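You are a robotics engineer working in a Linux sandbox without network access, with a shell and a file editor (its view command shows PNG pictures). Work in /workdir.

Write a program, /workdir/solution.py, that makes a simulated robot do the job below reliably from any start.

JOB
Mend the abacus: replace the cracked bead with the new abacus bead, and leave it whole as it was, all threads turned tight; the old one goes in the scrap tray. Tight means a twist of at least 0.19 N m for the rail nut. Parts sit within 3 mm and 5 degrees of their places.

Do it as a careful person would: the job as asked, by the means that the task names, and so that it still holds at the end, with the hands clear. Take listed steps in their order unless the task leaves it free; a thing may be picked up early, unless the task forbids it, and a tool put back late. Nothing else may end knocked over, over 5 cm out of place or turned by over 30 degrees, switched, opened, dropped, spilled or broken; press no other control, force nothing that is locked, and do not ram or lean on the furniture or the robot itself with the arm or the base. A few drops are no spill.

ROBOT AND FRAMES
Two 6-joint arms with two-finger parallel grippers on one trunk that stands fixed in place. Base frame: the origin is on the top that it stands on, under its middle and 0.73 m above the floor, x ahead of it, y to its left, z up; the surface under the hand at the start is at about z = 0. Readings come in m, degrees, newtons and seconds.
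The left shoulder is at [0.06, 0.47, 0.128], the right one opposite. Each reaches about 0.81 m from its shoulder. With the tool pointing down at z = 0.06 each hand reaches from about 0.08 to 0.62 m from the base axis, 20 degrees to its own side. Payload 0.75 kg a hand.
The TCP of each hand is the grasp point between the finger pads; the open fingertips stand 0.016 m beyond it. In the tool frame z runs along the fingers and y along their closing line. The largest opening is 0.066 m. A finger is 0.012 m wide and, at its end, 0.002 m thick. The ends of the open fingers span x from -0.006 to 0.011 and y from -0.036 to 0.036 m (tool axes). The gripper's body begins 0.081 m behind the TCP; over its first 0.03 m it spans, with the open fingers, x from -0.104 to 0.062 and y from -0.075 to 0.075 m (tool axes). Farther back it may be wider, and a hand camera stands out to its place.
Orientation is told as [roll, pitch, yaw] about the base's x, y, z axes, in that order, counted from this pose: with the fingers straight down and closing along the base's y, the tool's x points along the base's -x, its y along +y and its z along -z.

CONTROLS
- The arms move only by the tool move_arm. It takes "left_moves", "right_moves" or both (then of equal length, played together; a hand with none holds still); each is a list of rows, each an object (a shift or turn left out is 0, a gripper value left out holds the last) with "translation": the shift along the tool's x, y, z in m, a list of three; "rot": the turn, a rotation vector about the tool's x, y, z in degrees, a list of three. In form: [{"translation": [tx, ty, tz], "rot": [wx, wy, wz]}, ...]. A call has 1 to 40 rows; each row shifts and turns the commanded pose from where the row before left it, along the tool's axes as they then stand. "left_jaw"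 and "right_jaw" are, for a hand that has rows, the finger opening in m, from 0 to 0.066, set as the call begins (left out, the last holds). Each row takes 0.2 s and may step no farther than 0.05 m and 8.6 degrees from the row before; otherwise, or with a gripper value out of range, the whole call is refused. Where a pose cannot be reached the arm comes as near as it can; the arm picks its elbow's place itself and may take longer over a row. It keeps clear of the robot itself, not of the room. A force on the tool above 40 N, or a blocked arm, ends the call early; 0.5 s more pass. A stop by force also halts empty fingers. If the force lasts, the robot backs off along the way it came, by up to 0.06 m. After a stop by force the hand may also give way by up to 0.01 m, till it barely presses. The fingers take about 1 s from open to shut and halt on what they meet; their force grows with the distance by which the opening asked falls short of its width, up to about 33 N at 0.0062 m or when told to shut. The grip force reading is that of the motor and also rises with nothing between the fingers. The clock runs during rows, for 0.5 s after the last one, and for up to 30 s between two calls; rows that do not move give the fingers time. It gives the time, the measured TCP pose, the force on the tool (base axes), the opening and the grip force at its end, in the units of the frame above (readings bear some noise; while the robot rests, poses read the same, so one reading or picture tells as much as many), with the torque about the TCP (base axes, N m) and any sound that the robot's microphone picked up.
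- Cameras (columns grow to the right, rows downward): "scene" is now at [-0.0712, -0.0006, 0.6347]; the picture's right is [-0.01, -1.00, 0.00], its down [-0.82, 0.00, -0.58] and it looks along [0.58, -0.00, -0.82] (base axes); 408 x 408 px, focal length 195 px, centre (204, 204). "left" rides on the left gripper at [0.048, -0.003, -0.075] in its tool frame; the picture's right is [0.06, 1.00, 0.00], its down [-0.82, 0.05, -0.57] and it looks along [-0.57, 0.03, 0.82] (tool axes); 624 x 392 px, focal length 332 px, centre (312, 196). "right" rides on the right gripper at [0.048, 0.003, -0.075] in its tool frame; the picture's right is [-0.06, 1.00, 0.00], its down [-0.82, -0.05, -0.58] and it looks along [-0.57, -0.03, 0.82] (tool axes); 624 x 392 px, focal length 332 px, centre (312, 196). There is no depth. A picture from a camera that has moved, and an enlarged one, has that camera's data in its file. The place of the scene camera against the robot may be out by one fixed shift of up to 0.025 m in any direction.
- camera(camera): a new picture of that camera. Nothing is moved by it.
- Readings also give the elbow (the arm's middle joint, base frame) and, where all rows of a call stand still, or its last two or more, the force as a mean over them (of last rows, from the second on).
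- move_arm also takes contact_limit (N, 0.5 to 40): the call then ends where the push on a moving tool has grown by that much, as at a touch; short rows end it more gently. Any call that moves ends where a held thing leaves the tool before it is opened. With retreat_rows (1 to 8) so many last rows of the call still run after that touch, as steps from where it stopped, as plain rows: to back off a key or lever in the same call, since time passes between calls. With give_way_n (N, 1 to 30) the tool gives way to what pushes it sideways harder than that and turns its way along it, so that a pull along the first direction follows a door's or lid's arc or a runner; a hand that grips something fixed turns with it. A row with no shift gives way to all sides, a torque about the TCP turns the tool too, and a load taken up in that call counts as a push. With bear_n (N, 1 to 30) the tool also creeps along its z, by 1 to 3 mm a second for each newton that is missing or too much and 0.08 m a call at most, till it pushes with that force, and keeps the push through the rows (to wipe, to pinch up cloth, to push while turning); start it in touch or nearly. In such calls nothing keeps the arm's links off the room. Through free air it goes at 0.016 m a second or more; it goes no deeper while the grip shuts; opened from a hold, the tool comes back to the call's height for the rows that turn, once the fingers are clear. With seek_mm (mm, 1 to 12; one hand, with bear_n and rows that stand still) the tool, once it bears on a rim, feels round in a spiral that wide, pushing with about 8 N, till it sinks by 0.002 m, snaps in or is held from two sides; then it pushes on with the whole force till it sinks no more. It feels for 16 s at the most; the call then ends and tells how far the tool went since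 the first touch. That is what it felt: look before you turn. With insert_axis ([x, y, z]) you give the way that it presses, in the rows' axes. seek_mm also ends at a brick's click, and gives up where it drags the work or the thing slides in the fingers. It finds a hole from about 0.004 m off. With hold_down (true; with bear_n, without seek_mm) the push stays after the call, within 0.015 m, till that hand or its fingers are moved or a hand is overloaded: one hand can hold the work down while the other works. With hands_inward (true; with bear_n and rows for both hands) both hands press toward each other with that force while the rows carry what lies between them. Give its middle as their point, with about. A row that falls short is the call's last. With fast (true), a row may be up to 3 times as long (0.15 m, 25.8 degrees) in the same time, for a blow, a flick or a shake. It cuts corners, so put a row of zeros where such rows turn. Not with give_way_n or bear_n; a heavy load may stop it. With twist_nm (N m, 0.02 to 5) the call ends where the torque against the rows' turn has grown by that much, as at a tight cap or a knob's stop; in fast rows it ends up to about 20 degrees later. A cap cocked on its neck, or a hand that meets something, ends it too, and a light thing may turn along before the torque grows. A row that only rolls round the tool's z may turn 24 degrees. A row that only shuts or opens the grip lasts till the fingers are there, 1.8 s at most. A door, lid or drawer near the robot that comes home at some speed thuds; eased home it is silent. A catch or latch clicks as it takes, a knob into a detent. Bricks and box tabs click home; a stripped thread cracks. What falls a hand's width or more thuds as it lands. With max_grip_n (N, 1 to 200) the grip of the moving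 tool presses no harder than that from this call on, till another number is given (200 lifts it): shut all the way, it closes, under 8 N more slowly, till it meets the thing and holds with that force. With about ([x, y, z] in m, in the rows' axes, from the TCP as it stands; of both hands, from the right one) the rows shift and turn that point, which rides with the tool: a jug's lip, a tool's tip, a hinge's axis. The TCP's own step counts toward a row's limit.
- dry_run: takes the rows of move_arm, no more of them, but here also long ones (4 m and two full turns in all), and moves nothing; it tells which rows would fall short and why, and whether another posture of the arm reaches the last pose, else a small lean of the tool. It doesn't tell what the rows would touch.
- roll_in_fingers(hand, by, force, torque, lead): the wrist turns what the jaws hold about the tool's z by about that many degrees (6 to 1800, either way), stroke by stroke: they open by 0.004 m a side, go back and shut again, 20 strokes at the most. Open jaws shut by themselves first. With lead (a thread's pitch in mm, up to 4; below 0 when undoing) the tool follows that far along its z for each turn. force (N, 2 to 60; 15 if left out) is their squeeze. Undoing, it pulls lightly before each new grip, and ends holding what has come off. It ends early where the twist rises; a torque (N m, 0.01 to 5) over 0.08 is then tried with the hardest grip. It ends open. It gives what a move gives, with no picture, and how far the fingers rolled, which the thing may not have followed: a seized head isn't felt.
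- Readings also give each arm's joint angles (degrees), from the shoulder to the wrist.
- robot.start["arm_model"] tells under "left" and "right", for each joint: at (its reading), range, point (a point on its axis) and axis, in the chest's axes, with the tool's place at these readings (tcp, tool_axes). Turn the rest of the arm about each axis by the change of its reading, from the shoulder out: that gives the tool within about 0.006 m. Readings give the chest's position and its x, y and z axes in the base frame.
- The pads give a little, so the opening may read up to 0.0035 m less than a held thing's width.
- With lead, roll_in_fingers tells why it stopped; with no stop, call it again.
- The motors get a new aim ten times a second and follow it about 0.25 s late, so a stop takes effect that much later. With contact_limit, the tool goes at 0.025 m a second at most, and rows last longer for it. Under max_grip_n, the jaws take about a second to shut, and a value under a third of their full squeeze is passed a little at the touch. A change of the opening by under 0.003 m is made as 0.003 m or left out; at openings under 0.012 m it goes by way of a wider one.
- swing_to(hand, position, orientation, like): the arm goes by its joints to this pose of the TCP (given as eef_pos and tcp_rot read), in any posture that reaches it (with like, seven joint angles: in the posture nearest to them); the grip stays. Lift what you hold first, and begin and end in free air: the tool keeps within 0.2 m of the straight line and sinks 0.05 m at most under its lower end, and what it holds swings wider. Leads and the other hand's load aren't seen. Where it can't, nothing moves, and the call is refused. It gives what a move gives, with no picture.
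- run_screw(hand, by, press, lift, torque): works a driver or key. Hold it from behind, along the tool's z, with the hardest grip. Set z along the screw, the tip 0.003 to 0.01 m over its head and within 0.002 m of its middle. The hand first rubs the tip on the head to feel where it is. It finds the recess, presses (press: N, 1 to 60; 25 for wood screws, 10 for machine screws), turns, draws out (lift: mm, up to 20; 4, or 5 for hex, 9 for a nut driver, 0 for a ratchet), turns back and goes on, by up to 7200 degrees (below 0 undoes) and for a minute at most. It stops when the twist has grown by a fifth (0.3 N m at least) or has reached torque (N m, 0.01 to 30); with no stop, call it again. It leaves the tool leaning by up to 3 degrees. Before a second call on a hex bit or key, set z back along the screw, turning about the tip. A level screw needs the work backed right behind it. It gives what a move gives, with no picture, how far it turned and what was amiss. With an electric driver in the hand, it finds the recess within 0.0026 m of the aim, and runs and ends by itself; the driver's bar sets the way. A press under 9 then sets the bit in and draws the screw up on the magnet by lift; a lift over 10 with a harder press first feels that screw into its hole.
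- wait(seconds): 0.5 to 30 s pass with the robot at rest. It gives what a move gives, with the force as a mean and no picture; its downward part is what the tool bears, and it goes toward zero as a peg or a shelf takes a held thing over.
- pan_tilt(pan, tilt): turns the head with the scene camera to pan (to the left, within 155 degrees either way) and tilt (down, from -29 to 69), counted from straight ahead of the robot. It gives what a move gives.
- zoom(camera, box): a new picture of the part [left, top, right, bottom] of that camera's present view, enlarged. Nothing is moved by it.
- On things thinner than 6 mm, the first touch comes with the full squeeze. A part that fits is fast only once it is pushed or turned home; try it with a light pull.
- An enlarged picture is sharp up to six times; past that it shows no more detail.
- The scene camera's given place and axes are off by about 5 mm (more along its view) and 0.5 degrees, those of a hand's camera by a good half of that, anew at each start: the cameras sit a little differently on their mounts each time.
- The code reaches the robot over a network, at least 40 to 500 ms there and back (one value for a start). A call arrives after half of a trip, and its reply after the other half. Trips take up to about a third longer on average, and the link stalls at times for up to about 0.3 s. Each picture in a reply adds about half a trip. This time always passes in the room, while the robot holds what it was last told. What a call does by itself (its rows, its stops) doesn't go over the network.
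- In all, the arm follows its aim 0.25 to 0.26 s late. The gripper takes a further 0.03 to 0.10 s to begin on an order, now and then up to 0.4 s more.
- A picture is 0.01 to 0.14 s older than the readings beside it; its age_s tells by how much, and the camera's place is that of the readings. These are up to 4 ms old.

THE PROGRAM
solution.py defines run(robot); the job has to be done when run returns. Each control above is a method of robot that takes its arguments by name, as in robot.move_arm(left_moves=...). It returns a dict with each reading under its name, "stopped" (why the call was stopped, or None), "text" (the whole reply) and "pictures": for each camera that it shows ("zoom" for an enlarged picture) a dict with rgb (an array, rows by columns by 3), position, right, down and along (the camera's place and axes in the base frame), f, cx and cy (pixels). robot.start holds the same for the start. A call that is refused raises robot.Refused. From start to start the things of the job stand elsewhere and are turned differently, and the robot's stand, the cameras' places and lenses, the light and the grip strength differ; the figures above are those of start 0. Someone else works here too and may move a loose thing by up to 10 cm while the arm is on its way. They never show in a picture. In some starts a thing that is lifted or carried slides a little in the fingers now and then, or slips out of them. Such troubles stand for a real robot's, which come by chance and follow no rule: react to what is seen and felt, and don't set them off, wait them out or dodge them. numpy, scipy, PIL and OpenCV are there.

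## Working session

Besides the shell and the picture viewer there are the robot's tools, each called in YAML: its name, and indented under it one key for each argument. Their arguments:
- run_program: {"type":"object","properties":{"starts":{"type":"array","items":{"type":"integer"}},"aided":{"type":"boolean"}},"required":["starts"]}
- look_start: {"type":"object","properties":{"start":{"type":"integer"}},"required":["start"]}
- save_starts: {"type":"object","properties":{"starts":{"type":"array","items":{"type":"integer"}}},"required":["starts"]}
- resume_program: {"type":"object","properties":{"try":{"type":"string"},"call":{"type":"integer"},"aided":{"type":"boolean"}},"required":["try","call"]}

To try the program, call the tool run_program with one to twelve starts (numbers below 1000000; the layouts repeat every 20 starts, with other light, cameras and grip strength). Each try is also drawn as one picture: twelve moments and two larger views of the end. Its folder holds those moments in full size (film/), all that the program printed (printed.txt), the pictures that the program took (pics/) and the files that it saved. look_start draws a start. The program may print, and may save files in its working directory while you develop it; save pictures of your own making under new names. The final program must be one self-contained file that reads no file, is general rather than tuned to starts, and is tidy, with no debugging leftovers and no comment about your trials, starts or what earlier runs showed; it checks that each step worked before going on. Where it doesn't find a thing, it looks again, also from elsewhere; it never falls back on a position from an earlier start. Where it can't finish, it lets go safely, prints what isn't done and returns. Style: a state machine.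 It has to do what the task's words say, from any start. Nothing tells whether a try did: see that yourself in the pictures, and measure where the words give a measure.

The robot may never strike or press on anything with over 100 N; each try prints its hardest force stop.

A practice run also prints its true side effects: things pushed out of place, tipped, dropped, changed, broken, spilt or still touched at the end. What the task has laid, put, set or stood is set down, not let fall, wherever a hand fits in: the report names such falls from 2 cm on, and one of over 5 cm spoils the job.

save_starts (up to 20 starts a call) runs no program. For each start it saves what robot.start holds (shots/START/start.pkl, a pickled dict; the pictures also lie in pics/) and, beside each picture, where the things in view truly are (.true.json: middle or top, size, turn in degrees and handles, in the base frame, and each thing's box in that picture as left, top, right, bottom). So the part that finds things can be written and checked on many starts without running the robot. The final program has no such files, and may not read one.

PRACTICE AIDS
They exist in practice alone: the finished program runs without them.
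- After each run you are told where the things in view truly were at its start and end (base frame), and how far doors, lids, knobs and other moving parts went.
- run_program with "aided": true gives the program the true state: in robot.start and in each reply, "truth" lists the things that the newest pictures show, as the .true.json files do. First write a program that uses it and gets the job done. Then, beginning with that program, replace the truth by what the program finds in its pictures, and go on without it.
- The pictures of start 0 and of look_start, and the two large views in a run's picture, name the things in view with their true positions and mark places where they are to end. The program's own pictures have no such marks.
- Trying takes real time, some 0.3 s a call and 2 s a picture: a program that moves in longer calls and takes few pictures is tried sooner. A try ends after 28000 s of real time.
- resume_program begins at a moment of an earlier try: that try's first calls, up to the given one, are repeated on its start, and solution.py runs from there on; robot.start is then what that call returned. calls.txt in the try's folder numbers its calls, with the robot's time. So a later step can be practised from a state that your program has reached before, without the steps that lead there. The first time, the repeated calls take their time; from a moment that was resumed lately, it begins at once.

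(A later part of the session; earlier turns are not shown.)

```bash
cd /workdir && cat src/f_plan.py src/g_job.py
```

```text
# ---------------------------------------------------------------- choosing poses
YAWS = np.radians(np.arange(0, 360, 15))
HOVER = .04
PITCH = np.radians([-37, 42])      # how far the hand can pitch with its fingertips at the table


class Planner:
    """Chooses routes, viewpoints, grasps and free spots that the arms can reach with room to spare."""

    def __init__(self, arms, eyes, room):
        self.arms, self.eyes, self.room = arms, eyes, room

    def margins(self, arm, tools, layers, opening):
        """The clearance of each tool pose, or -1 where it is out of reach."""
        tools = np.array(tools)
        reached, margins = arm.reaches(tools), np.full(len(tools), -1.)
        if reached.any():
            margins[reached] = self.room.clearance(arm, tools[reached], layers, opening)
        return margins

    def route(self, arm, T):
        """The lowest route to T that keeps clear of everything."""
        layers = self.room.layers(self.eyes.low_things())
        for height in (.06, .12, .215, .31):
            way = arm.route(T, height)
            across = [arm.within_reach(raised(arm.T, max(0, height - arm.T[2, 3])))] + [W for W in way if W[2, 3] > height - 1e-3]
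            if self.room.clearance(arm, across, layers, arm.width).min() > .012:
                break
        return way

    def viewpoints(self, arm, target, distance, pitches):
        """Tool poses from which the camera has the target in plain view, the nearest first."""
        tools = [grasp_pose((0, 0, 0), yaw, pitch) for yaw in YAWS for pitch in pitches]
        ray = unit(np.array([-.19 if arm.load else -.39, 0, 1]))
        tools = [pose(target - apply(T, arm.mount[:3, 3] + distance * ray)) @ T for T in tools]
        margins = self.margins(arm, tools, self.room.layers(self.eyes.low_things()), WIDE)
        now, roll = arm.T, arm.chain.roll_at
        return sorted((T for T, margin in zip(tools, margins) if margin > .025),
                      key=lambda T: np.linalg.norm((T - now)[:3, 3]) + .1 * abs(roll(T) - roll(now)))

    def table_view(self, xy, arms):
        """An arm and a pose from which it sees this spot of the table past the abacus, or None."""
        target, abacus = np.r_[xy, .015], inv(self.eyes.belief.abacus)
        for pitches, distance in (((-.3, -.1), .3), ((-.3, -.1, .15), .38), ((.15, .4), .38)):
            for arm in arms:
                for T in self.viewpoints(arm, target, distance, pitches):
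                    eye, spot = apply(abacus @ T, arm.mount[:3, 3]), apply(abacus, target)
                    if self.eyes.bulk.cast(eye, unit(spot - eye)[None])[0][0] > np.linalg.norm(spot - eye):
                        return arm, T
        return None

    def grasp(self, part):
        """For a part that lies about: the arm, the tool's pose against the part's spot and the part's pose in the fingers, or None."""
        under, floor, options = cells(part.T[:3, 3]), part.T[2, 3], []
        layers = [(floor - .006 if away[under] == 0 and height < floor + .025 else height, away)
                  for height, away in self.room.layers(self.eyes.low_things(part)) if height > .01]
        lowest = MIDDLE[2] + .005 * (floor == 0 and patch(self.eyes.belief.abacus, BOARD + .022, part.T[:2, 3]))
        pitches = np.r_[np.radians(np.arange(-30, 31, 10)), PITCH]
        for yaw in (0, np.pi) if part.kind == 'rail' else YAWS:
            crosswise = not part.round and abs(np.sin(yaw)) > .1      # such a grip only serves to move the part to a better spot
            tilt = np.pi * round(part.tilt / np.pi) if part.round else part.tilt * np.sign(np.cos(yaw))
            lie = level((0, 0), yaw) @ part.lie(tilt)
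            grips = [raised(lie @ inv(part.hold(pitch + tilt)), max(0, lowest + .004 * abs(np.sin(pitch)) - part.height(tilt))) for pitch in pitches]
            lie = part.lie(part.tilt) if crosswise else lie
            askew = np.abs(wrap(pitches + tilt))
            for arm in self.arms:
                tools = part.T @ np.array(grips)
                margins = self.margins(arm, tools, layers, part.width + .014)
                costs = 3 * (arm is not part.arm) + 2 * (askew > .08) + (2 + 6 * (askew > .8)) * askew + 200 * np.maximum(.02 - margins, 0)
                if crosswise:
                    costs = 30 + 2 * abs(np.sin(2 * yaw)) + 2 * np.abs(pitches) + 400 * np.maximum(.02 - margins, 0)
                costs += yaw / np.pi if part.kind == 'rail' else .2 * np.abs(arm.chain.roll_at(tools))
                options += [(cost, arm, grip, inv(grip) @ lie) for cost, grip, margin in zip(costs, grips, margins) if margin > .002]
        return min(options, key=lambda option: option[0])[1:] if options else None

    @staticmethod
    def landing(arm):
        """The lean with which the load is put down: upright if the hand can pitch that far, or else on its side."""
        if arm.crosswise:
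            return arm.load.tilt
        askew = np.arctan2(-arm.hold[0, 2], -arm.hold[2, 2])
        tilt = askew - np.clip(askew, *PITCH)
        return tilt if abs(tilt) < .45 else askew - np.clip(askew - np.sign(askew) * np.pi / 2, *PITCH)

    def spot(self, arm, goal):
        """A pose on the bare table for the arm's load, as near the goal as may be, where the part's own arm can take it squarely."""
        part, low = arm.load, self.eyes.low_things()
        layers, free = self.room.layers(low), distances(low | ~self.room.bare | patch(self.eyes.belief.abacus, BOARD))
        places = XY[::8, ::8][free[::8, ::8] > .035]
        spots = np.array([level((0, 0), yaw) for yaw in YAWS[::2]])[None].repeat(len(places), 0)
        spots[:, :, :2, 3] = places[:, None]
        flat, opening, tilt = spots.reshape(-1, 4, 4), part.width + .016, self.landing(arm)
        around = free[cells(np.einsum('mij,nj->mni', flat[:, :3, :3], part.spine) + flat[:, None, :3, 3])].min(1)
        tools = flat @ part.lie(tilt) @ inv(arm.hold)
        if abs(tilt) > 1:
            again = self.margins(arm, flat @ part.lie(tilt) @ inv(part.hold(tilt + PITCH[int(tilt < 0)])), layers, opening)
        else:
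            again = self.margins(part.arm, flat @ inv(part.hold()), layers, opening)
            if part.kind != 'rail':
                again = again.reshape(spots.shape[:2]).max(1).repeat(spots.shape[1])
        margins = np.minimum(self.margins(arm, tools, layers, opening), again)
        strain = sum(np.linalg.norm(flat[:, :3, 3] - user.chain.shoulder, axis=1) > .56 for user in (arm, part.arm))
        costs = np.linalg.norm(flat[:, :2, 3] - goal, axis=1) + 12 * np.maximum(.03 - margins, 0) + 5 * np.maximum(.055 - around, 0)
        costs += .04 * strain + .02 * np.abs(arm.chain.roll_at(tools) - arm.chain.roll_at(arm.T))
        usable = np.flatnonzero((margins > .01) & (around > .03))
        return flat[usable[costs[usable].argmin()]] @ part.lie(tilt) if len(usable) else None

    def over_tray(self, arm, hold):
        """The tool pose that lays a bead, held like this, in the middle of the tray, or None."""
        tray = self.eyes.tray
        upright = [tray @ level((0, 0), yaw, TRAY_FLOOR + .002) @ inv(hold) for yaw in YAWS]
        tools = [arm.within_reach(T) for T in upright]
        margins = self.margins(arm, tools, self.room.layers(self.eyes.low_things(tray=False)), .04)
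        leans = np.array([np.arccos(min(1, -T[2, 2])) for T in tools])
        costs = 3 * leans + 300 * np.maximum(.02 - margins, 0) + .5 * np.abs(np.cos(YAWS)) + .1 * np.abs(arm.chain.roll_at(np.array(tools)))
        usable = np.flatnonzero((margins > .004) & (leans < .4))
        return tools[usable[costs[usable].argmin()]] if len(usable) else None

    def stroke(self, nut):
        """The hand's heading for a broadside look at the nut, and the two ends of a wrist stroke, of which it is one."""
        middle = nut.arm.chain.azimuth(self.eyes.home(nut)[:3, 3])
        turns = wrap(heading(self.eyes.belief.abacus) + np.array([-.5, .5]) * np.pi - middle)
        look = max((turn for turn in turns if abs(turn) < TWIST), key=abs)
        return middle + look, *sorted((middle + look, middle - np.sign(look) * TWIST))


# ---------------------------------------------------------------- the job
TIGHT = .35         # N m; the job asks for 0.19 at least
LIGHT_GRIP = 9      # N; fingers that press no harder slip on a nut that has come home
NUT_JAW = .037
LEAD = .001 / (2 * np.pi)
FREE = .0053        # the rise at which a nut comes off its thread
MOST_TRIES = 30


class Job:
    """A state machine. Each state is a method that returns the next one; `choose` picks the next step from where the parts are."""

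    def __init__(self, robot):
        self.robot, self.belief = robot, Belief()
        self.room = Room(self.belief)
        self.eyes = Eyes(robot, self.belief, self.room)
        self.arms = [Arm(robot, hand, self.belief) for hand in HANDS]
        self.plan = Planner(self.arms, self.eyes, self.room)
        self.arm = self.worker = self.part = self.cracked = self.trouble = None
        self.calibrated, self.removal, self.assembly, self.stops = [], [], [], 0

    def run(self):
        state = self.survey
        while state:
            try:
                state = state()
            except (Stopped, self.robot.Refused) as stop:
                self.stops += 1
                if self.stops < 30:
                    state = self.recover
                else:
                    state = self.fail(f'the arms keep stopping ({stop})') if self.stops < 33 else self.report

    def fail(self, trouble):
        self.trouble = self.trouble or trouble
        return self.finish

    # ------------------------------------------------------------ moves and looks that several states share
    def travel(self, T, jaw=None):
        arm = self.arm
        arm.follow(self.plan.route(arm, T), jaw)
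        if np.linalg.norm(arm.miss(arm.within_reach(T))[0][:3]) > .012:
            arm.set_aim()
            arm.line(T)

    @staticmethod
    def rest_pose(arm):
        return grasp_pose((.25, .42 * arm.side, .32), -.3 * arm.side)

    def use(self, arm):
        """Put this arm to work and the other out of its way."""
        if arm is not self.arm:
            if self.arm:
                self.travel(self.rest_pose(self.arm), WIDE)
            self.arm = arm
        if arm not in self.calibrated:
            self.calibrate()
        return arm

    def abacus_views(self, distance, pitches):
        return self.plan.viewpoints(self.arm, apply(self.belief.abacus, UP * .09), distance, pitches)

    def broadside_views(self):
        """Poses that show the beads from the side: the squarest from either side, then others."""
        views = self.abacus_views(.26, (.35, .15)) or self.abacus_views(.34, (.35, .15, .6))
        skew = lambda T: heading(T) - heading(self.belief.abacus)
        return sorted(views, key=lambda T: round(abs(np.cos(skew(T))) / .45))[::2]

    def calibrate(self):
        """Learn how the hand truly lies, from two unlike views of the abacus."""
        arm, used = self.arm, []
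        for distance in (.34, .27, .27, .4, .34):
            views = [T for T in self.abacus_views(distance, (-.1, .15, .4)) if all(np.cos(heading(T) - yaw) < .8 for yaw, _ in used)]
            if views and sum(seen for _, seen in used) < 2:
                self.travel(views[0], WIDE)
                pic = arm.picture()
                used.append((heading(views[0]), self.eyes.sight(arm, pic)))
                if used[-1][1]:
                    self.room.note(self.eyes.top_view(arm, pic, 0))
        if not any(seen for _, seen in used):
            raise Stopped(f'the {arm.hand} camera does not show the abacus')
        self.calibrated.append(arm)

    def sight(self, without=None):
        return self.eyes.sight(self.arm, self.arm.picture(), without)

    def resight(self):
        """Step back for a clear view of the frame, when a close one has failed."""
        self.belief.jolt()
        for T in self.broadside_views()[:3]:
            self.travel(T)
            if self.sight():
                break
        return self.choose

    def close_on(self, part, hold):
        """Shut the fingers; True if they hold the part."""
        arm = self.arm
        arm.shut()
        arm.hold = hold
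        if not arm.grips(part):
            arm.open(part.width + .014)
            return False
        arm.load, part.where = part, 'hand'
        return True

    def let_go(self, where):
        arm, part = self.arm, self.arm.load
        part.note(arm.T @ arm.hold)
        arm.load, part.where, part.sure = None, where, where == 'lying' and abs(part.tilt) < .3
        if where == 'lying':
            part.T[2, 3], part.tilt = 0, part.tilt * (not part.sure)
        arm.open(part.width + .014)

    def squarely_held(self):
        hold, wanted = self.arm.hold, self.arm.load.hold()
        along = .02 if self.arm.load.kind == 'rail' else .005
        return angle_between(hold, wanted) < .09 and (np.abs(hold - wanted)[:3, 3] < (along, .003, .005)).all()

    def nut_tool(self, yaw):
        """The tool pose that has the nut on the wrist's axis, and the fingertips well over the rail."""
        nut = self.part
        return level(nut.T[:2, 3], yaw, nut.home[2] + max(nut.rise, .004)) @ inv(nut.hold()) @ pose((PAD_X, 0, 0))

    def sees_nut(self):
        """Measure where the nut stands on its stud; if it is not there, it counts as lost."""
        arm, nut = self.arm, self.part
        self.belief.jolt()
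        pic = arm.picture()
        self.eyes.sight(arm, pic, nut)
        nut.where = 'stud' if self.eyes.find_on_stud(arm, pic, nut) else 'lost'
        return nut.where == 'stud'

    def reach_nut(self, yaw):
        """Bring the open fingers down round the nut; False if it is not on its stud."""
        arm, nut = self.use(self.part.arm), self.part
        nut.note(self.eyes.home(nut))
        if np.linalg.norm(arm.miss(self.nut_tool(yaw))[0] * (1, 1, 1, .03, .03, .03)) > .012:
            self.travel(raised(self.nut_tool(yaw), .022), NUT_JAW)
            if not self.sees_nut():
                return False
            arm.settle(raised(self.nut_tool(yaw), .022), .002, .006, tries=3)
            arm.line(self.nut_tool(yaw), .008)
        return self.sees_nut()

    def swing_open(self, yaw):
        """Swing the open fingers round the nut to this heading, with their tips kept over the rail."""
        arm = self.arm
        if arm.width < NUT_JAW - .003:
            arm.open(NUT_JAW)
        if abs(wrap(yaw - heading(arm.T))) > .2:
            for _ in range(3):
                if arm.miss(self.nut_tool(yaw))[0][2] > max(self.part.rise, .004) - .002:
                    arm.line(raised(arm.T, .005), free=False)
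            arm.roll_to(yaw)

    def turn_nut(self, start, end, force=FULL_GRIP, push=0):
        """One stroke of the wrist, from one heading to another; the fingers stay shut."""
        arm = self.arm
        self.swing_open(start)
        arm.settle(self.nut_tool(start), .001, .0015, .03, .2, tries=4)
< truncated lines 290-373 >
...arm in self.arms], 0) < .62
        wanted &= ~patch(self.belief.abacus, BOARD - .02)
        for k in range(20):
            if k == len(spots):
                self.travel(self.rest_pose(self.arm))
                seen |= ndimage.binary_erosion(eyes.scan_scene(), iterations=12)
            else:
                unseen = ndimage.gaussian_filter(1. * (wanted & ~seen & (self.room.bare | ~self.room.taken)), 12)
                if unseen.max() < .06:
                    break
                xy = spots[k] if k < len(spots) else XY[np.unravel_index(unseen.argmax(), unseen.shape)]
                seen |= np.linalg.norm(XY - xy, axis=2) < .03
                view = self.plan.table_view(xy, [self.arm] + [arm for arm in self.arms if arm is not self.arm and not self.arm.load])
                if view:
                    self.use(view[0])
                    self.travel(view[1], None if self.arm.load else WIDE)
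                    seen |= ndimage.binary_erosion(eyes.scan_hand(self.arm, self.arm.picture()), iterations=7)
            if found():
                return True
        return False

    def search(self):
        """Look for a lost part: on the abacus if it was last there, then round where it was last known, then anywhere."""
        part, eyes = self.part, self.eyes
        spots, home = [] if part.T is None else [part.T[:2, 3]], eyes.home(part)[:3, 3]
        if spots and np.linalg.norm(spots[0] - home[:2]) < .06:
            arm = self.use(part.arm)
            self.belief.jolt()
            views = self.plan.viewpoints(arm, home, .19, (.3, .1))
            for T in sorted(views, key=lambda T: round(abs(np.cos(heading(T) - heading(self.belief.abacus))) / .45))[:4:2]:
                self.travel(T, WIDE)
                pic = arm.picture()
                if eyes.sight(arm, pic):
                    eyes.find_on_abacus(arm, pic, part)
                eyes.scan_hand(arm, pic)
                if part.where != 'lost':
                    return self.choose
            spots = [apply(eyes.home(part), (0, side * .055, 0))[:2] for side in (-1, 1)]
        return self.choose if self.seek(spots, lambda: part.where != 'lost') else self.fail(f'the {part.name} was not found')

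    # ------------------------------------------------------------ states: taking apart
    def unscrew(self):
        nut, (look, low, high) = self.part, self.plan.stroke(self.part)
        last = high if look > low else look + np.pi      # the last stroke ends with the camera broadside
        if not self.reach_nut(look):
            return self.choose
        rise = nut.rise
        for _ in range(12):
            if rise + (last - low) * LEAD > FREE + .0005:
                break
            self.turn_nut(low, high)
            self.swing_open(look)
            if not self.sees_nut():
                return self.choose
            rise = (rise + (high - low) * LEAD + nut.rise) / 2
        self.turn_nut(low, last - 1)
        return self.lift_nut

    def lift_nut(self):
        """Lift the nut while turning on; if the frame comes along, put it back and let go."""
        arm, nut = self.arm, self.part
        start, arm.hold = arm.T @ pose(R=rot(-UP)), inv(arm.T) @ level(nut.T[:2, 3], heading(arm.T), nut.home[2] + FREE)
        if not arm.grips(nut):
            return self.recover
        arm.load, nut.where = nut, 'hand'
        arm.line(raised(start, .011), free=False)
        seen = self.eyes.load_on_frame(arm)
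        if seen is None or seen[2, 3] < nut.home[2] + FREE + .0025:
            arm.line(start, .004, free=False)
            if arm.slide_in(self.eyes.home(nut, nut.entry, heading(arm.T)) @ inv(arm.hold)):
                self.let_go('stud')
        arm.line(raised(start, .025), free=False)
        self.belief.jolt()
        return self.choose

    def take_off(self):
        part = self.part
        arm, hold = self.use(part.arm), part.hold()
        tool = lambda height=None: self.eyes.home(part, height) @ inv(hold)
        self.travel(tool(part.entry + .012), part.width + .014)
        if not self.sight():
            return self.resight
        arm.settle(tool(part.entry + .012), .0015, .004)
        arm.line(tool())
        self.sight()
        arm.settle(tool(), .0008, .001, .012, .012)
        if self.close_on(part, hold):
            arm.line(tool(part.entry + .012), .006, free=False)
            self.eyes.gauge(arm, arm.picture())
        else:
            arm.line(tool(part.entry + .012))
            part.where, part.T = 'lost', self.eyes.home(part)
        self.belief.jolt()
        return self.choose

    # ------------------------------------------------------------ states: the table and the tray
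    def set_down(self):
        arm, part, eyes = self.arm, self.part, self.eyes
        spot = self.plan.spot(arm, eyes.tray[:2, 3] if part is self.cracked and eyes.tray is not None else eyes.home(part)[:2, 3])
        if spot is None:
            return self.fail(f'there is no free spot for the {part.name}')
        self.travel(raised(spot @ inv(arm.hold), HOVER))
        pic, planned = arm.picture(), arm.hold
        eyes.gauge(arm, pic)
        view = eyes.top_view(arm, pic, 0)
        around = view.seen & patch(level(spot[:2, 3], heading(spot)), part.spine[-1, :2] + .035)
        if (view.green[around] < .5).sum() > max(.15 * around.sum(), 25):
            self.room.bare &= ~(around & (view.green < .5))
            return self.choose
        if angle_between(planned, arm.hold) > .15:
            return self.choose
        arm.line(raised(spot @ inv(arm.hold), -.002), .007, free=False)
        for _ in range(3):
            if arm.miss(spot @ inv(arm.hold))[0][2] < -.002:
                arm.line(raised(arm.T, -.004), free=False)
        self.let_go('lying')
        arm.line(raised(arm.T, HOVER))
        if not eyes.find_lying(arm, part):
            part.where = 'lost'
        return self.choose

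    def pick_up(self):
        part, eyes = self.part, self.eyes
        grasp = self.plan.grasp(part)
        if grasp is None:
            return self.look_closer
        (arm, grip, hold), planned = grasp, (part.T, part.tilt)
        self.use(arm)
        self.travel(raised(part.T @ grip, HOVER), part.width + .014)
        for height in (.014, 0):
            if not self.finds_lying():
                return self.choose
            moved = gap(part.T, planned[0])
            if np.linalg.norm(moved[:3]) > .02 or abs(moved[5]) > .3 or abs(wrap(part.tilt - planned[1])) > .3:
                return self.choose
            tool = raised(part.T @ grip, height)
            arm.line(tool, .007)
            arm.settle(tool, .0012 + height / 10, .0012 + height / 5, tries=4)
        held = self.close_on(part, hold)
        arm.line(raised(tool, HOVER), .008, free=False)
        if held:
            eyes.gauge(arm, arm.picture())
        else:
            part.sure = False
        return self.choose

    def finds_lying(self):
        if self.eyes.find_lying(self.arm, self.part):
            return True
        self.eyes.mistakes.append(self.part.T[:2, 3])
        self.part.where = 'lost'
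        return False

    def look_closer(self):
        """A part seems to lie where it cannot be taken; see whether that is so."""
        part = self.part
        view = None if part.sure else self.plan.table_view(part.T[:2, 3], self.arms)
        if not view:
            return self.fail(f'the {part.name} lies out of reach')
        self.use(view[0])
        self.travel(view[1], WIDE)
        self.finds_lying()
        return self.choose

    def scrap(self):
        arm, part, eyes = self.arm, self.part, self.eyes
        if eyes.tray is None and not self.seek([], lambda: eyes.tray is not None):
            return self.fail('the scrap tray was not found')
        tool = self.plan.over_tray(arm, arm.hold)
        if tool is None:
            able = [other for other in self.arms if self.plan.over_tray(other, part.hold()) is not None]
            if not able:
                return self.fail('the scrap tray is out of reach')
            part.arm = able[0]
            return self.set_down
        self.travel(tool @ pose(-.1 * UP))
        if not eyes.sees_tray(eyes.top_view(arm, arm.picture(), TRAY_H * .7)):
            last, eyes.tray = eyes.tray[:2, 3], None
            return self.choose if self.seek([last], lambda: eyes.tray is not None) else self.fail('the scrap tray was not found')
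        arm.line(raised(tool, .035))
        arm.settle(raised(tool, .035), .003, .003, tries=2)
        arm.line(tool, .007, free=False)
        self.let_go('tray')
        arm.line(raised(tool, .06), jaw=.04)
        arm.open(WIDE)
        if not eyes.in_tray(eyes.top_view(arm, arm.picture(), .012)):
            part.where = 'lost'
        return self.choose

    # ------------------------------------------------------------ states: putting together
    def put_on(self):
        arm, part, eyes = self.arm, self.part, self.eyes
        yaw = self.plan.stroke(part)[0] if part.kind == 'nut' else None
        tool = lambda height, shift=(0, 0, 0): eyes.home(part, height, yaw) @ pose(shift) @ inv(arm.hold)
        toward_arm = np.sign(apply(inv(self.belief.abacus), arm.chain.shoulder)[1])
        aside = (0, .032 * toward_arm, 0) if part.kind == 'rail' else (.015, 0, 0)
        if np.linalg.norm(arm.miss(tool(part.entry))[0][:2]) > .01:
            self.travel(tool(part.entry + .016, aside))
        else:
            arm.line(tool(part.entry + .016, aside))
        pic = arm.picture()
        if not eyes.gauge(arm, pic) or not self.squarely_held():
            return self.set_down
        if not eyes.sight(arm, pic):
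            return self.resight
        arm.line(tool(part.entry + .009))
        if not eyes.gauge(arm, arm.picture()) or not self.squarely_held():
            return self.set_down
        if part.kind == 'rail':
            arm.settle(tool(part.entry + .004), .0006, .0015, .012, .003, tries=8)
        else:
            arm.settle(tool(part.entry + .004), .001, .0015, .02, .1, tries=3)
        arm.line(tool(part.entry - .004), .003, free=False)
        self.belief.jolt()
        seat = part.home[2] + {'nut': FREE, 'rail': 0}.get(part.kind, .004)
        if arm.slide_in(tool(part.entry)) and self.has_sunk(part.entry - .002):
            arm.line(tool(seat - .002), .005, free=False)
            if self.has_sunk(seat + (.002 if part.kind == 'rail' else .004)):
                part.rise = FREE * (part.kind == 'nut')
                self.let_go('stud' if part.kind == 'nut' else 'abacus')
                if part.kind != 'nut':
                    arm.line(raised(arm.T, part.entry + .012 - part.home[2]))
                return self.choose
        arm.line(tool(part.entry + .012), .005, free=False)
        part.misses += 1
        return self.choose if part.misses % 3 else self.set_down

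    def has_sunk(self, height):
        """Whether the load is round its rod or studs, and all of it lower than this."""
        part = self.part
        seen = self.eyes.load_on_frame(self.arm)
        if seen is None:
            seen = inv(self.belief.abacus) @ self.arm.T @ self.arm.hold
        return apply(seen, part.spine)[:, 2].max() < height and np.linalg.norm((seen[:3, 3] - part.home)[:2]) < .004

    def screw_on(self):
        """Run the nut down with a light grip, and on for two strokes from where it looks nearly seated."""
        nut, (look, low, high), seated = self.part, self.plan.stroke(self.part), 0
        if not self.reach_nut(look):
            return self.choose
        for _ in range(14):
            seated += nut.rise < .0012
            if seated == 3:
                break
            self.turn_nut(high, low, LIGHT_GRIP, push=.002 * (nut.rise > FREE - .0008))
            self.swing_open(look)
            if not self.sees_nut():
                return self.choose
        return self.tighten if nut.rise < .003 else self.choose

    def tighten(self):
        arm, nut, (look, low, high) = self.arm, self.part, self.plan.stroke(self.part)
        self.swing_open((low + high) / 2)
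        arm.settle(self.nut_tool((low + high) / 2), .0008, .0012, .03, .3)
        held = arm.wring(TIGHT)
        arm.line(raised(arm.T, .022), jaw=NUT_JAW, free=False)
        arm.set_aim()
        self.travel(raised(self.nut_tool(look), .022))
        if self.sees_nut() and held and nut.rise < .002:
            nut.where, nut.rise = 'abacus', 0
        return self.choose

    # ------------------------------------------------------------ states: trouble and the end
    def recover(self):
        """After a stop: see whether the load is still there, and back off upward."""
        for arm in self.arms:
            arm.read(self.robot.wait(seconds=.5))
        arm = self.arm
        if arm:
            if arm.load and not arm.grips(arm.load):
                self.let_go('lost')
            elif not arm.load and self.part:
                arm.open(max(arm.width, self.part.width + .014))
            on_frame = np.abs(apply(inv(self.belief.abacus), arm.T[:3, 3])[1]) < .02
            if arm.load and arm.load.kind == 'nut' and on_frame and self.cracked.where == 'abacus' and arm.T[2, 3] < STUD_TOP + .019:
                self.let_go('stud')
            arm.line(raised(arm.T, max(.03, on_frame * (.21 - arm.T[2, 3]))), free=False)
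            arm.set_aim()
        self.belief.jolt()
        return self.finish if self.trouble else self.choose

    def check(self):
        """Look the abacus over: no bead may be pale or missing."""
        arm, eyes = self.use(self.worker), self.eyes
        for T in self.broadside_views()[:4]:
            self.travel(T, WIDE)
            pic = arm.picture()
            redness = eyes.redness(arm, pic) if eyes.sight(arm, pic) else {}
            if len(redness) > 15 and min(redness.values()) > .7 * np.median(list(redness.values())):
                return self.finish
        return self.fail('the beads do not all show at their places')

    def finish(self):
        """Put down anything still held, and take the hand out of the way."""
        arm = self.arm
        if arm and arm.load:
            spot = self.plan.spot(arm, arm.T[:2, 3])
            if spot is not None:
                self.travel(raised(spot @ inv(arm.hold), HOVER))
                arm.line(raised(spot @ inv(arm.hold), -.002), .007, free=False)
                self.let_go('lying')
        if arm:
            self.travel(self.rest_pose(arm))
        return self.report

    def report(self):
        if self.trouble:
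            undone = [f'the {part.name} is not in its place' for part in self.assembly if part.where != 'abacus']
            undone += ['the cracked bead is not in the scrap tray'] * (not self.cracked or self.cracked.where != 'tray')
            print('; '.join([f'Not done: {self.trouble}'] + undone) + '.')
        else:
            print('The abacus is mended, its nuts are tight, and the cracked bead is in the scrap tray.')


def run(robot):
    Job(robot).run()
```

```bash
cd /workdir && sed -n 155,255p src/g_job.py
```

```text
                if arm.miss(self.nut_tool(yaw))[0][2] > max(self.part.rise, .004) - .002:
                    arm.line(raised(arm.T, .005), free=False)
            arm.roll_to(yaw)

    def turn_nut(self, start, end, force=FULL_GRIP, push=0):
        """One stroke of the wrist, from one heading to another; the fingers stay shut."""
        arm = self.arm
        self.swing_open(start)
        arm.settle(self.nut_tool(start), .001, .0015, .03, .2, tries=4)
        arm.shut(force)
        if push:
            arm.line(raised(arm.T, -push), free=False)
        arm.roll_to(end)

    # ------------------------------------------------------------ states: getting to know the scene
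    def survey(self):
        for arm in self.arms:
            arm.set_aim()
            arm.follow(arm.route(self.rest_pose(arm), .32), WIDE)
            replies = self.robot.start, self.robot.camera(camera=arm.hand)
            arm.mount = fit_mount(arm.told_mount, [Picture(reply['pictures'][arm.hand]) for reply in replies], WIDE)
        for pan, tilt in ((0, 62), (25, 55), (-25, 55), (0, 45)):
            self.robot.pan_tilt(pan=pan, tilt=tilt)
            T = self.eyes.find_abacus()
            if T is not None:
                self.worker = min(self.arms, key=lambda arm: np.linalg.norm(T[:3, 3] - arm.chain.shoulder))
                facing = np.cos(heading(T) - self.worker.chain.azimuth(T[:3, 3])) < 0
                self.belief.x[:3] = *T[:2, 3], heading(T) + np.pi * facing
                self.eyes.scan_scene()
                return self.inspect
        return self.fail('the abacus was not found')

    def inspect(self):
        """Find the cracked bead, which has lost its lacquer, and list what has to come off to reach it."""
        arm, eyes, redness = self.use(self.worker), self.eyes, {}
        for T in self.broadside_views()[:4]:
            self.travel(T, WIDE)
            pic = arm.picture()
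            if eyes.sight(arm, pic):
                redness.update(eyes.redness(arm, pic))
            order = sorted(redness, key=redness.get)
            if len(order) > 10 and redness[order[1]] - redness[order[0]] > .15:
                break
        else:
            return self.fail('no cracked bead was found')
        rod, tier = order[0]
        old, above = eyes.beads[rod, tier], [eyes.beads[rod, k] for k in TIERS if k > tier]
        self.cracked, new = Part('cracked', 'cracked bead', old.home), Part('bead', 'new bead', old.home, 'lost')
        eyes.parts = [part for part in eyes.parts if part is not old] + [self.cracked, new]
        self.removal = [*eyes.nuts, eyes.rail, *above[::-1], self.cracked]
        self.assembly = [new, *above, eyes.rail, *eyes.nuts]
        for part in eyes.parts:
            part.arm = self.worker
        for nut in eyes.nuts:
            T = eyes.home(nut, STUD_TOP) @ inv(nut.hold())
            nut.arm = min(self.arms, key=lambda arm: np.linalg.norm(arm.overreach(T)) + .008 * (arm is not self.worker))
        return self.choose

    def due(self):
        """The part that the job goes on with, or None when all is in place."""
        if self.cracked.where == 'abacus':
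            return next(part for part in self.removal if part.where in ('abacus', 'stud'))
        if self.cracked.where != 'tray':
            return self.cracked
        return next((part for part in self.assembly if part.where != 'abacus'), None)

    def choose(self):
        if not self.cracked:
            return self.inspect if self.worker else self.survey
        self.part = part = self.arm.load or next(iter(self.eyes.those('lost') + self.perched()), None) or self.due()
        if not part:
            return self.check
        part.tries += 1
        if part.tries > MOST_TRIES:
            return self.fail(f'there were too many attempts with the {part.name}')
        if part.where == 'hand':
            if part is self.cracked:
                return self.scrap
            return self.put_on if part is self.due() and self.arm is part.arm and self.squarely_held() else self.set_down
        if part.where in ('lost', 'lying'):
            return self.search if part.where == 'lost' else self.pick_up
        if part.kind == 'nut':
            return self.unscrew if self.cracked.where == 'abacus' else self.screw_on
        return self.take_off

    def perched(self):
        """The parts that lie on top of the frame, in the way of the work."""
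        return [part for part in self.eyes.those('lying') if part.T[2, 3] > .1]

    def seek(self, spots, found):
        """Look at some spots of the table, then over all of it, then into the corners left unseen, until `found` holds."""
        eyes, seen = self.eyes, np.zeros(XY.shape[:2], bool)
        wanted = np.min([np.linalg.norm(XY - arm.chain.shoulder[:2], axis=2) for arm in self.arms], 0) < .62
        wanted &= ~patch(self.belief.abacus, BOARD - .02)
        for k in range(20):
            if k == len(spots):
                self.travel(self.rest_pose(self.arm))
                seen |= ndimage.binary_erosion(eyes.scan_scene(), iterations=12)
            else:
                unseen = ndimage.gaussian_filter(1. * (wanted & ~seen & (self.room.bare | ~self.room.taken)), 12)
                if unseen.max() < .06:
```

```bash
cd /workdir && cat src/d_room.py src/e_eyes.py
```

```text
# ---------------------------------------------------------------- the table from above
CELL = .002
XY = np.array([-.06, -.56]) + CELL * np.stack(np.meshgrid(np.arange(380), np.arange(560), indexing='ij'), -1)
BOARD = np.array([.141, .046])
BULK = [(0, BOARD, .008), (0, (.107, .016), .178), (-.1, (.019, .028), .057), (.1, (.019, .028), .057)]      # middle, half size, height
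TRAY, TRAY_FLOOR, TRAY_H = np.array([.052, .042]), .004, .026
TALL = .28      # the height given to any big thing on the table


def cells(X):
    k = np.clip(np.round((X[..., :2] - XY[0, 0]) / CELL).astype(int), 0, np.array(XY.shape[:2]) - 1)
    return k[..., 0], k[..., 1]


def patch(T, half, xy=XY):
    return (np.abs((xy - T[:2, 3]) @ T[:2, :2]) <= half).all(-1)


def distances(mask):
    return cv2.distanceTransform((~mask).astype(np.uint8), cv2.DIST_L2, 5) * CELL


class TopView:
    """What a picture shows of a level plane, cell by cell; the (shape, pose) bodies hide what lies behind them."""

    def __init__(self, pic, eye, bodies, height=0):
        X = apply(inv(eye), np.dstack([XY, np.full(XY.shape[:2], height)]))
        u = pic.pixels(X).astype(np.float32)
        self.height, self.seen = height, pic.shows(u) & (X[..., 2] > .02)
        if bodies:
            depth = trace([(shape, inv(eye) @ T) for shape, T in bodies], np.zeros(3), unit(X[self.seen]))[0]
            self.seen[self.seen] = depth > np.linalg.norm(X[self.seen], axis=1)
        self.green, self.scarlet, self.light, self.red, self.blue = (
            cv2.remap(m, u[..., 0], u[..., 1], cv2.INTER_LINEAR) for m in (pic.green, pic.scarlet, pic.light, pic.red, pic.blue))

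    def match(self, thing, half, rim, yaws, least):
        """(score, pose) wherever a disc or a rectangle of `thing` cells lies amid a rim of others, the best first."""
        signs = ((2 * thing - 1) * self.seen).astype(np.float32)
        n = int((np.linalg.norm(half) + rim[1]) / CELL) + 1
        grid = CELL * np.stack(np.meshgrid(np.arange(-n, n + 1), np.arange(-n, n + 1), indexing='ij'), -1)
        scores = []
        for yaw in yaws:
            out = np.linalg.norm(grid, axis=2) - half if np.isscalar(half) else (np.abs(grid @ rot(UP * yaw)[:2, :2]) - half).max(2)
            inside, around = out <= 0, (out > rim[0]) & (out <= rim[1])
            scores.append(cv2.filter2D(signs, -1, (inside / inside.sum() - around / around.sum()) / 2, borderType=cv2.BORDER_CONSTANT))
        best, found = np.max(scores, 0), []
        while best.max() > least:
            at = np.unravel_index(best.argmax(), best.shape)
            near = np.linalg.norm(XY - XY[at], axis=2) < np.max(half) + .008
            weights = np.clip(best - best[at] + .05, 0, None) * near
            middle = np.tensordot(weights, XY, 2) / weights.sum()
            found.append((best[at], level(middle, yaws[np.argmax([score[at] for score in scores])])))
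            best[near] = 0
        return found

    def parts(self, kind):
        """Level poses wherever something has the colour and the size of such a part, the likeliest first."""
        other = (1 - self.green) * (1 - self.scarlet)
        if kind == 'rail':
            return [T for _, T in self.match(other * (self.blue > -.2), (FRAME_X, FRAME_Y - .002), (.012, .022), np.radians(np.arange(0, 180, 4)), .68)]
        brass = (-self.blue > 1.45 * self.red) & (self.blue < -.33)
        colour = {'nut': brass, 'bead': (self.red > .45) & (self.blue < -.22) & ~brass,
                  'cracked': (np.abs(self.red - .19) < .08) & (np.abs(self.blue + .04) < .15) & (np.abs(self.light + .8) < .75)}[kind]
        around = cv2.blur((self.seen * (1 - other)).astype(np.float32), (29, 29))
        found = [T for _, T in self.match(other * colour, .011, (.009, .016), [0], .45)]
        return [T for T in found if around[cells(T[:3, 3])] > .08 and .1 < np.hypot(*T[:2, 3]) < .6 and abs(T[1, 3]) < .5]

    def trays(self):
        return [T for _, T in self.match(self.scarlet, TRAY - .002, (.006, .02), np.radians(np.arange(0, 180, 6)), .6)]


def hand_points(opening):
    """Points on the gripper's body, its camera and its fingers, in the tool's axes, each with a radius."""
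    points = [(x, y, -.081, 0) for x in np.linspace(-.104, .062, 8) for y in np.linspace(-.075, .075, 7)]
    points += [(x, y, -.063, 0) for x in (.04, .066) for y in (-.02, .02)]
    points += [(0, 0, -.14, .05), (0, 0, -.2, .04)]
    for share in (0, .25, .5, .75):
        y, z = opening / 2 + .003 + .035 * share, .016 - .09 * share
        points += [(x, side * y, z, 0) for x in (-.003 - .03 * share, .009 + .02 * share) for side in (-1, 1)]
    return np.array(points)


class Room:
    """What stands on the table, as layers of known height, and how much room that leaves an arm."""

    def __init__(self, belief):
        self.belief = belief
        self.bare, self.taken = np.zeros((2, *XY.shape[:2]), bool)

    def note(self, view):
        self.bare |= ndimage.binary_opening(view.seen & (view.green > .5), iterations=3)
        self.taken |= view.seen & (view.green <= .5) & (view.scarlet < .5)

    def layers(self, low):
        """Height and distance map of the big things, the trunk, the abacus, and the given mask of low things."""
        labels, _ = ndimage.label(ndimage.binary_opening(self.taken & ~self.bare, iterations=3))
        big = (np.bincount(labels.ravel())[labels] * CELL ** 2 > .012) & (labels > 0)
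        masks = [(TALL, big), (1, np.linalg.norm(XY, axis=2) < .045), (TRAY_H, low)]
        masks += [(height, patch(self.belief.abacus @ pose((x, 0, 0)), half)) for x, half, height in BULK]
        return [(height, distances(mask)) for height, mask in masks if mask.any()]

    @staticmethod
    def clearance(arm, tools, layers, opening):
        """For each tool pose, how near the hand, its load and the forearm come to anything."""
        tools, points = np.array(tools), hand_points(opening)
        if arm.load:
            points = np.r_[points, np.c_[apply(arm.hold, arm.load.spine + UP * .014), np.full(len(arm.load.spine), .015)]]
        X = np.einsum('mij,nj->mni', tools[:, :3, :3], points[:, :3]) + tools[:, None, :3, 3]
        wrist, elbow = arm.chain.wrist_at(tools)[:, None], arm.chain.elbow_at(tools)[:, None]
        X = np.concatenate([X, wrist + (elbow - wrist) * np.array([[.15], [.3], [.45], [.6]])], 1)
        at, radii = cells(X), np.r_[points[:, 3], [.03] * 4]
        return np.min([(np.hypot(away[at], np.maximum(X[..., 2] - height, 0)) - radii).min(1) for height, away in layers], 0)


# ---------------------------------------------------------------- the parts, and keeping track of them
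MIDDLE = UP * .0085      # the point of a part by which it is gripped


class Part:
    """A bead, a nut or the rail. Its origin is the middle of its underside; `home` is its place in the axes of the abacus."""

    def __init__(self, kind, name, home, where='abacus'):
        self.kind, self.name, self.home = kind, name, np.array(home, float)
        self.where = where                  # abacus, stud (a nut that is not tight), hand, lying, tray or lost
        self.T, self.tilt = None, 0         # the level pose of the spot where it was last known, and its lean toward x there
        self.sure = False                   # whether that lean is known
        self.rise = 0                       # how far a nut stands over its seat
        self.arm = None                     # the arm that serves its place
        self.tries = self.misses = 0        # the steps begun with it, and the failures to put it on
        self.shape = getattr(Shape(), kind)((0, 0, 0))
        self.width = {'nut': .025, 'rail': .03}.get(kind, .028)
        self.entry = STUD_TOP if kind in ('nut', 'rail') else ROD_TOP
        self.spine = np.outer(np.linspace(-.09, .09, 9) if kind == 'rail' else [0], (1, 0, 0))

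    def hold(self, pitch=0):
        """Its pose in the tool's axes when it lies amid the pads. Over a bead the gripper's body tips up a little."""
        pitch += .03 * (self.kind in ('bead', 'cracked'))
        return pose((PAD_X, 0, .009)) @ inv(grasp_pose(MIDDLE, 0, pitch))

    def height(self, tilt):
        """How high its middle lies when it rests with this lean."""
        return max(r * abs(np.sin(tilt)) + (MIDDLE[2] - z) * np.cos(tilt) for _, _, z, r in self.shape.rings + [[0, 0, 0, 0]])

    def lie(self, tilt):
        """Its pose against the spot on which it rests with this lean."""
        return pose(UP * self.height(tilt), rot((0, tilt, 0))) @ pose(-MIDDLE)

    def lies(self):
        """The turns and leans in which it may have come to rest."""
        around = np.radians(np.arange(0, 360, 45))
        if self.kind == 'nut':
            return [(0, 0), (0, np.pi)] + [(turn, np.pi / 2) for turn in around]
        return [(0, 0)] + [(turn, tilt) for tilt, turns in ((.7, around), (np.pi / 2, around[:4])) for turn in turns if self.kind != 'rail']

    def note(self, T):
        """Remember that it rests in this pose."""
        middle, axis = apply(T, MIDDLE), T[:3, 2]
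        yaw = np.arctan2(axis[1], axis[0]) if np.hypot(*axis[:2]) > .3 else heading(T)
        self.tilt = np.arctan2(axis @ rot(UP * yaw)[:, 0], axis[2])
        self.T = level(middle, yaw, middle[2] - self.height(self.tilt))

    @property
    def round(self):
        """Whether it can be gripped from any side."""
        return self.kind != 'rail' and abs(np.sin(self.tilt)) < .2


class Eyes:
    """Finds the abacus, the parts and the tray in pictures."""

    def __init__(self, robot, belief, room):
        self.robot, self.belief, self.room = robot, belief, room
        self.nuts = [Part('nut', name + ' rail nut', (end * STUD_X, 0, RAIL_Z + RAIL_H)) for name, end in (('near', -1), ('far', 1))]
        self.rail = Part('rail', 'rail', (0, 0, RAIL_Z))
        self.beads = {(rod, tier): Part('bead', 'bead', (rod * ROD_GAP, 0, BEAM_Z + tier * BEAD_H)) for rod in RODS for tier in TIERS}
        self.parts = [*self.nuts, self.rail, *self.beads.values()]
        self.tray, self.abacus_in_scene, self.mistakes = None, None, []
        self.stand, self.bulk = Shape().stand(), Shape()
        for x, (length, width), height in BULK:
            self.bulk.box((x - length - .004, -width - .004, 0), (x + length + .004, width + .004, height), PLAIN)

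    def those(self, where):
        return [part for part in self.parts if part.where == where]

    def home(self, part, height=None, yaw=None):
        """The part's pose at its place, or over it with its underside at the given height."""
        abacus = self.belief.abacus
        return level(apply(abacus, part.home), heading(abacus) if yaw is None else yaw, part.home[2] + part.rise if height is None else height)

    def frame(self, without=None):
        return Shape().frame([part for part in self.those('abacus') if part is not without])

    def loose_bodies(self, arm, without=None):
        """The load and any loose nut, in the camera's axes."""
        bodies = [(part, inv(arm.eye) @ self.home(part)) for part in self.those('stud')] + [(arm.load, inv(arm.mount) @ arm.hold)]
        return [(part.shape, T) for part, T in bodies if part and part is not without]

    # the scene camera
    def scene(self, middle=None, radius=None):
        """A picture of the scene camera, or of a part of its view."""
        pic = Picture(self.robot.camera(camera='scene')['pictures']['scene'])
        return pic if middle is None else self.enlarged(pic, middle, radius)

    def enlarged(self, pic, middle, radius):
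        X = apply(inv(pic.told), middle)
        half = min(pic.f * radius / X[2], pic.size.min() / 2)
        u = np.clip(pic.pixels(X), half, pic.size - half)
        return Picture(self.robot.zoom(camera='scene', box=np.r_[u - half, u + half].round().tolist())['pictures']['zoom'], pic.table)

    def scene_eye(self, pic):
        return pose(self.belief.abacus[:3, 3] - self.abacus_in_scene) @ pic.told

    def find_abacus(self):
        """Its pose as the scene camera has it, or None."""
        whole = self.scene()
        view = TopView(whole, whole.told, [], .05)
        timber = view.seen & (view.red > .25) & (view.blue < -.12) & (XY[..., 0] > .05)
        labels, count = ndimage.label(ndimage.binary_closing(timber, iterations=5))
        blobs = sorted((XY[labels == k + 1] for k in range(count)), key=lambda blob: abs(np.log(len(blob) * CELL ** 2 / .025)))
        shape = self.frame().stand()
        for blob in (blob for blob in blobs[:3] if len(blob) > 500):
            middle, (x, y) = blob.mean(0), np.linalg.eigh(np.cov(blob.T))[1][:, 1]
            pic = self.enlarged(whole, (*middle, .07), .19)
            for turn in (0, .4, -.4, .8, -.8, 1.2, -1.2, 1.6):
                guess = inv(pic.told) @ level(middle, np.arctan2(y, x) + turn)
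                fit = Fit(pic, shape, guess, [.025, .025, .015, .008, .008, .15]).search((20, 10, 5, 2.5)).refine()
                if fit.share > .7 and fit.count > 150:
                    self.abacus_in_scene = (pic.told @ fit.T)[:3, 3]
                    return pic.told @ fit.T
        return None

    # the abacus in a hand's camera
    def fit_frame(self, arm, pic, spread, without=None):
        guess, pivot = inv(arm.eye) @ self.belief.abacus, apply(inv(self.belief.abacus), arm.T[:3, 3])
        others = [(self.stand, guess)] + self.loose_bodies(arm) + ([(without.shape, inv(arm.eye) @ self.home(without))] if without else [])
        shape = self.frame(without)
        fit = Fit(pic, shape, guess, spread, others, pivot).refine()
        if fit.share < .7:
            fit = max(fit, Fit(pic, shape, guess, 1.5 * spread, others, pivot).search((5, 2.5)).refine(), key=lambda f: f.share)
        return fit if fit.share > .5 and fit.count > 30 else None

    def sight(self, arm, pic, without=None):
        """Learn from the picture how the hand lies against the frame; True if that was seen."""
        belief, floor = self.belief, np.repeat([.0012, .005], 3)
        H = belief.against_abacus(arm)
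        if (belief.doubt(H) > np.repeat([.003, .015], 3)).any():
            fit = Fit(pic, self.frame().stand(), inv(arm.eye) @ belief.abacus, 1.5 * belief.doubt(H) + floor, self.loose_bodies(arm),
                      apply(inv(belief.abacus), arm.T[:3, 3])).search((20, 10, 5, 2.5)).refine()
            if fit.share < .6 or fit.count < 100:
                return False
            belief.learn(H, -fit.offset, 40 * np.linalg.inv(fit.information) + np.diag(np.repeat([.001, .003], 3) ** 2))
            H = belief.against_abacus(arm)
        fit = self.fit_frame(arm, pic, 1.5 * belief.doubt(H) + floor, without)
        if fit:
            belief.learn(H, -fit.offset, 6 * np.linalg.inv(fit.information) + np.diag(np.repeat([.0002, .001], 3) ** 2))
        return fit is not None

    def redness(self, arm, pic):
        """How red each bead over the beam looks, where it can be seen."""
        u = np.stack(np.meshgrid(*(np.arange(0, n, 4) for n in pic.size)), -1).reshape(-1, 2)
        u = u[pic.shows(u)]
        eye = inv(self.belief.abacus) @ arm.eye
        rays = pic.rays(u) @ eye[:3, :3].T
        depth, material = self.frame().cast(eye[:3, 3], rays)
        u, X = u[material == BEAD], eye[:3, 3] + rays[material == BEAD] * depth[material == BEAD, None]
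        places = np.c_[np.round(X[:, 0] / ROD_GAP), np.floor((X[:, 2] - BEAM_Z) / BEAD_H)]
        samples = {place: pic.red[u[:, 1], u[:, 0]][(places == place).all(1)] for place in self.beads}
        return {place: np.median(red) for place, red in samples.items() if len(red) >= 6}

    # single parts in a hand's camera
    def fit_part(self, arm, pic, part, guesses, spread, enough=1.6):
        """The part's pose in the tool's axes, from the first guess that fits well enough or else from the best, or None."""
        abacus = inv(arm.eye) @ self.belief.abacus
        others = [(self.stand, abacus), (self.frame(part), abacus)] + self.loose_bodies(arm, part)
        best, least = None, 1.17
        for guess in guesses:
            fit = Fit(pic, part.shape, inv(arm.mount) @ guess, spread(guess) if callable(spread) else spread, others, MIDDLE).search().refine()
            score = fit.share + fit.likeness() if fit.share > .55 and fit.count > 20 else 0
            if score > least:
                best, least = arm.mount @ fit.T, score
            if score > enough:
                break
        return best

    def gauge(self, arm, pic):
        """Measure how the load lies in the fingers, where it may have slid or swung; True if it was seen."""
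        down, turn = -arm.T[2, :3], .015 if arm.load.kind == 'rail' else 1e-4
        swung = [arm.hold @ pose(MIDDLE, rot((0, tilt, 0))) @ pose(-MIDDLE) for tilt in (-.3, .3)]
        hold = self.fit_part(arm, pic, arm.load, [arm.hold], [.002, .0007, .002, .015, .06, turn])
        if hold is None:
            hold = self.fit_part(arm, pic, arm.load, [pose(.009 * down) @ arm.hold, arm.hold] + swung, [.004, .0007, .004, .015, .15, turn])
        if hold is not None:
            arm.hold = hold
        return hold is not None

    def find_on_stud(self, arm, pic, nut):
        """Note the axis and the rise of a nut that sits on its stud; True if it was seen."""
        seen = self.fit_part(arm, pic, nut, [inv(arm.T) @ self.home(nut)], [.002, .002, .003, .02, .02, 1e-4])
        nut.note(self.home(nut) if seen is None else arm.T @ seen)
        nut.rise = nut.T[2, 3] - nut.home[2]
        return seen is not None

    def find_on_abacus(self, arm, pic, part):
        """Note a lost part that has fallen back to its place, or that is perched over it."""
        heights = [part.home[2] + .004 * (part.kind == 'nut'), part.entry] + [part.entry - .01] * (part.kind == 'rail')
        guesses = [inv(arm.T) @ self.home(part, height) for height in heights]
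        seen = self.fit_part(arm, pic, part, guesses, [.002, .002, .003, .02, .04, .02 if part.kind == 'rail' else 1e-4])
        if seen is not None:
            part.note(arm.T @ seen)
            off = np.abs(apply(inv(self.belief.abacus) @ arm.T @ seen, part.spine) - part.spine - part.home).max(0)
            if part.kind == 'nut':
                part.where, part.rise = 'stud' if (off < (.003, .003, .008)).all() else 'lying', off[2]
            else:
                part.where = 'abacus' if (off < .003).all() else 'lying'

    def load_on_frame(self, arm):
        """The pose of the load in the frame's own axes, from one picture of both, or None."""
        pic = arm.picture()
        if self.gauge(arm, pic):
            fit = self.fit_frame(arm, pic, np.array([.002, .002, .003, .01, .015, .008]))
            if fit:
                return inv(arm.mount @ fit.T) @ arm.hold
        return None

    def find_lying(self, arm, part):
        """Look closely at the part where it should lie, and note its pose; True if it is there."""
        pic, spot = arm.picture(), part.T
        self.room.note(self.top_view(arm, pic, 0))
        if spot[2, 3] < .02 and part.kind != 'rail':
            found = [T[:2, 3] for T in self.strays(self.top_view(arm, pic, .009), part)] or [spot[:2, 3]]
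            xy = min(found, key=lambda xy: np.linalg.norm(xy - spot[:2, 3]))
            spot = level(xy, heading(spot), self.floor(xy))
        lies = [(0, part.tilt)] + [lie for lie in part.lies() if lie != (0, part.tilt)]
        guesses = [inv(arm.T) @ spot @ level((0, 0), turn) @ part.lie(tilt) for turn, tilt in lies]
        yaw = .05 if part.kind == 'rail' else .25
        spread = lambda guess: np.hypot([.005, .005, .004, .01, .01, 1e-4], np.r_[0, 0, 0, yaw * self.turning(part, arm.T @ guess)])
        seen = self.fit_part(arm, pic, part, guesses, spread, 1.5 if part.sure else 2)
        part.sure = seen is not None
        if seen is None:
            return False
        part.note(arm.T @ seen)
        if spot[2, 3] == 0:
            T, _, H = arm.true(arm.q)
            self.belief.learn((H[2] + np.cross(H[3:].T, T[:3, :3] @ seen[:3, 3])[:, 2])[None], [-part.T[2, 3]], [[.001 ** 2]])
            part.note(arm.T @ seen)
            part.T[2, 3] = 0
        return True

    @staticmethod
    def turning(part, T):
        """How a turn about the upright shows in the part's own axes, leaving out a round part's spin."""
        return np.abs(T[2, :3]) * (1, 1, part.kind == 'rail')

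    # the table
    def floor(self, xy):
        if patch(self.belief.abacus, BOARD, xy):
            return BOARD_Z
        return TRAY_FLOOR if self.tray is not None and patch(self.tray, TRAY, xy) else 0

    def top_view(self, arm, pic, height):
        load = [(arm.load.shape, arm.T @ arm.hold)] if arm.load else []
        return TopView(pic, arm.eye, load if height > RAIL_Z else load + [(self.bulk, self.belief.abacus)], height)

    def strays(self, view, part):
        """Those things in view that could be this part, as no other part is known to be there."""
        others = [other for other in self.parts if other is not part and other.kind in (part.kind, 'rail')]
        taken = [X[:2] for other in others if other.where == 'lying' for X in apply(other.T, other.spine)]
        taken += [self.home(nut)[:2, 3] for nut in self.nuts if nut.where in ('abacus', 'stud')]
        taken += [xy for xy in self.mistakes if sum(np.linalg.norm(xy - other) < .02 for other in self.mistakes) > 1]
        return [T for T in view.parts(part.kind) if all(np.linalg.norm(T[:2, 3] - xy) > .02 for xy in taken)]

    def scan(self, view_at):
        """Take in the table, the tray and any lost part from a picture, given as top views by height; returns the cells seen."""
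        floor = view_at(0)
        self.room.note(floor)
        if self.tray is None:
            self.tray = next(iter(view_at(TRAY_H * .7).trays()), None)
        for part in self.those('lost'):
            for T in self.strays(view_at(.009), part)[:1]:
                flipped = part.T is not None and np.cos(heading(T) - heading(part.T)) < 0
                part.T, part.tilt = level(T[:2, 3], heading(T) + np.pi * flipped, self.floor(T[:2, 3])), 0
                part.where = 'tray' if part.kind == 'cracked' and part.T[2, 3] == TRAY_FLOOR else 'lying'
        return floor.seen

    def scan_hand(self, arm, pic):
        for nut in (nut for nut in self.nuts if nut.where == 'lost' and self.rail.where == 'abacus'):
            for T in self.strays(self.top_view(arm, pic, nut.home[2] + .01), nut):
                if patch(self.belief.abacus, (FRAME_X, FRAME_Y), T[:2, 3]):
                    nut.where, nut.T, nut.tilt = 'lying', raised(T, nut.home[2]), 0
        return self.scan(lambda height: self.top_view(arm, pic, height))

    def scan_scene(self):
        whole, seen = self.scene(), False
        for pic in [self.enlarged(whole, (.26, y, 0), .28) for y in (.17, -.17)] + [whole]:
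            seen = seen | self.scan(lambda height: TopView(pic, self.scene_eye(pic), [(self.bulk, self.belief.abacus)], height))
        return seen

    def sees_tray(self, view):
        """Whether the tray stands where it was last seen."""
        red, inner, outer = view.scarlet > .5, patch(self.tray, TRAY - .016) & view.seen, ~patch(self.tray, TRAY + .016) & view.seen
        return inner.sum() > 30 and red[inner].mean() > .8 and (red & outer & patch(self.tray, TRAY + .06)).sum() < 60

    def in_tray(self, view):
        """Whether a bead shows amid the red of the tray."""
        found = view.match(1 - view.scarlet, .011, (.006, .012), [0], .55)
        return any((np.abs(apply(inv(self.tray), T[:3, 3])[:2]) < TRAY - .005).all() for _, T in found)

    def low_things(self, without=None, tray=True):
        """The cells under the parts that lie about and under the wall of the tray."""
        mask = np.zeros(XY.shape[:2], bool)
        for part in self.those('lying'):
            if part is not without:
                mask |= patch(part.T, (FRAME_X if part.kind == 'rail' else .014, .015))
        return mask | patch(self.tray, TRAY) & ~patch(self.tray, TRAY - .005) if tray and self.tray is not None else mask
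```

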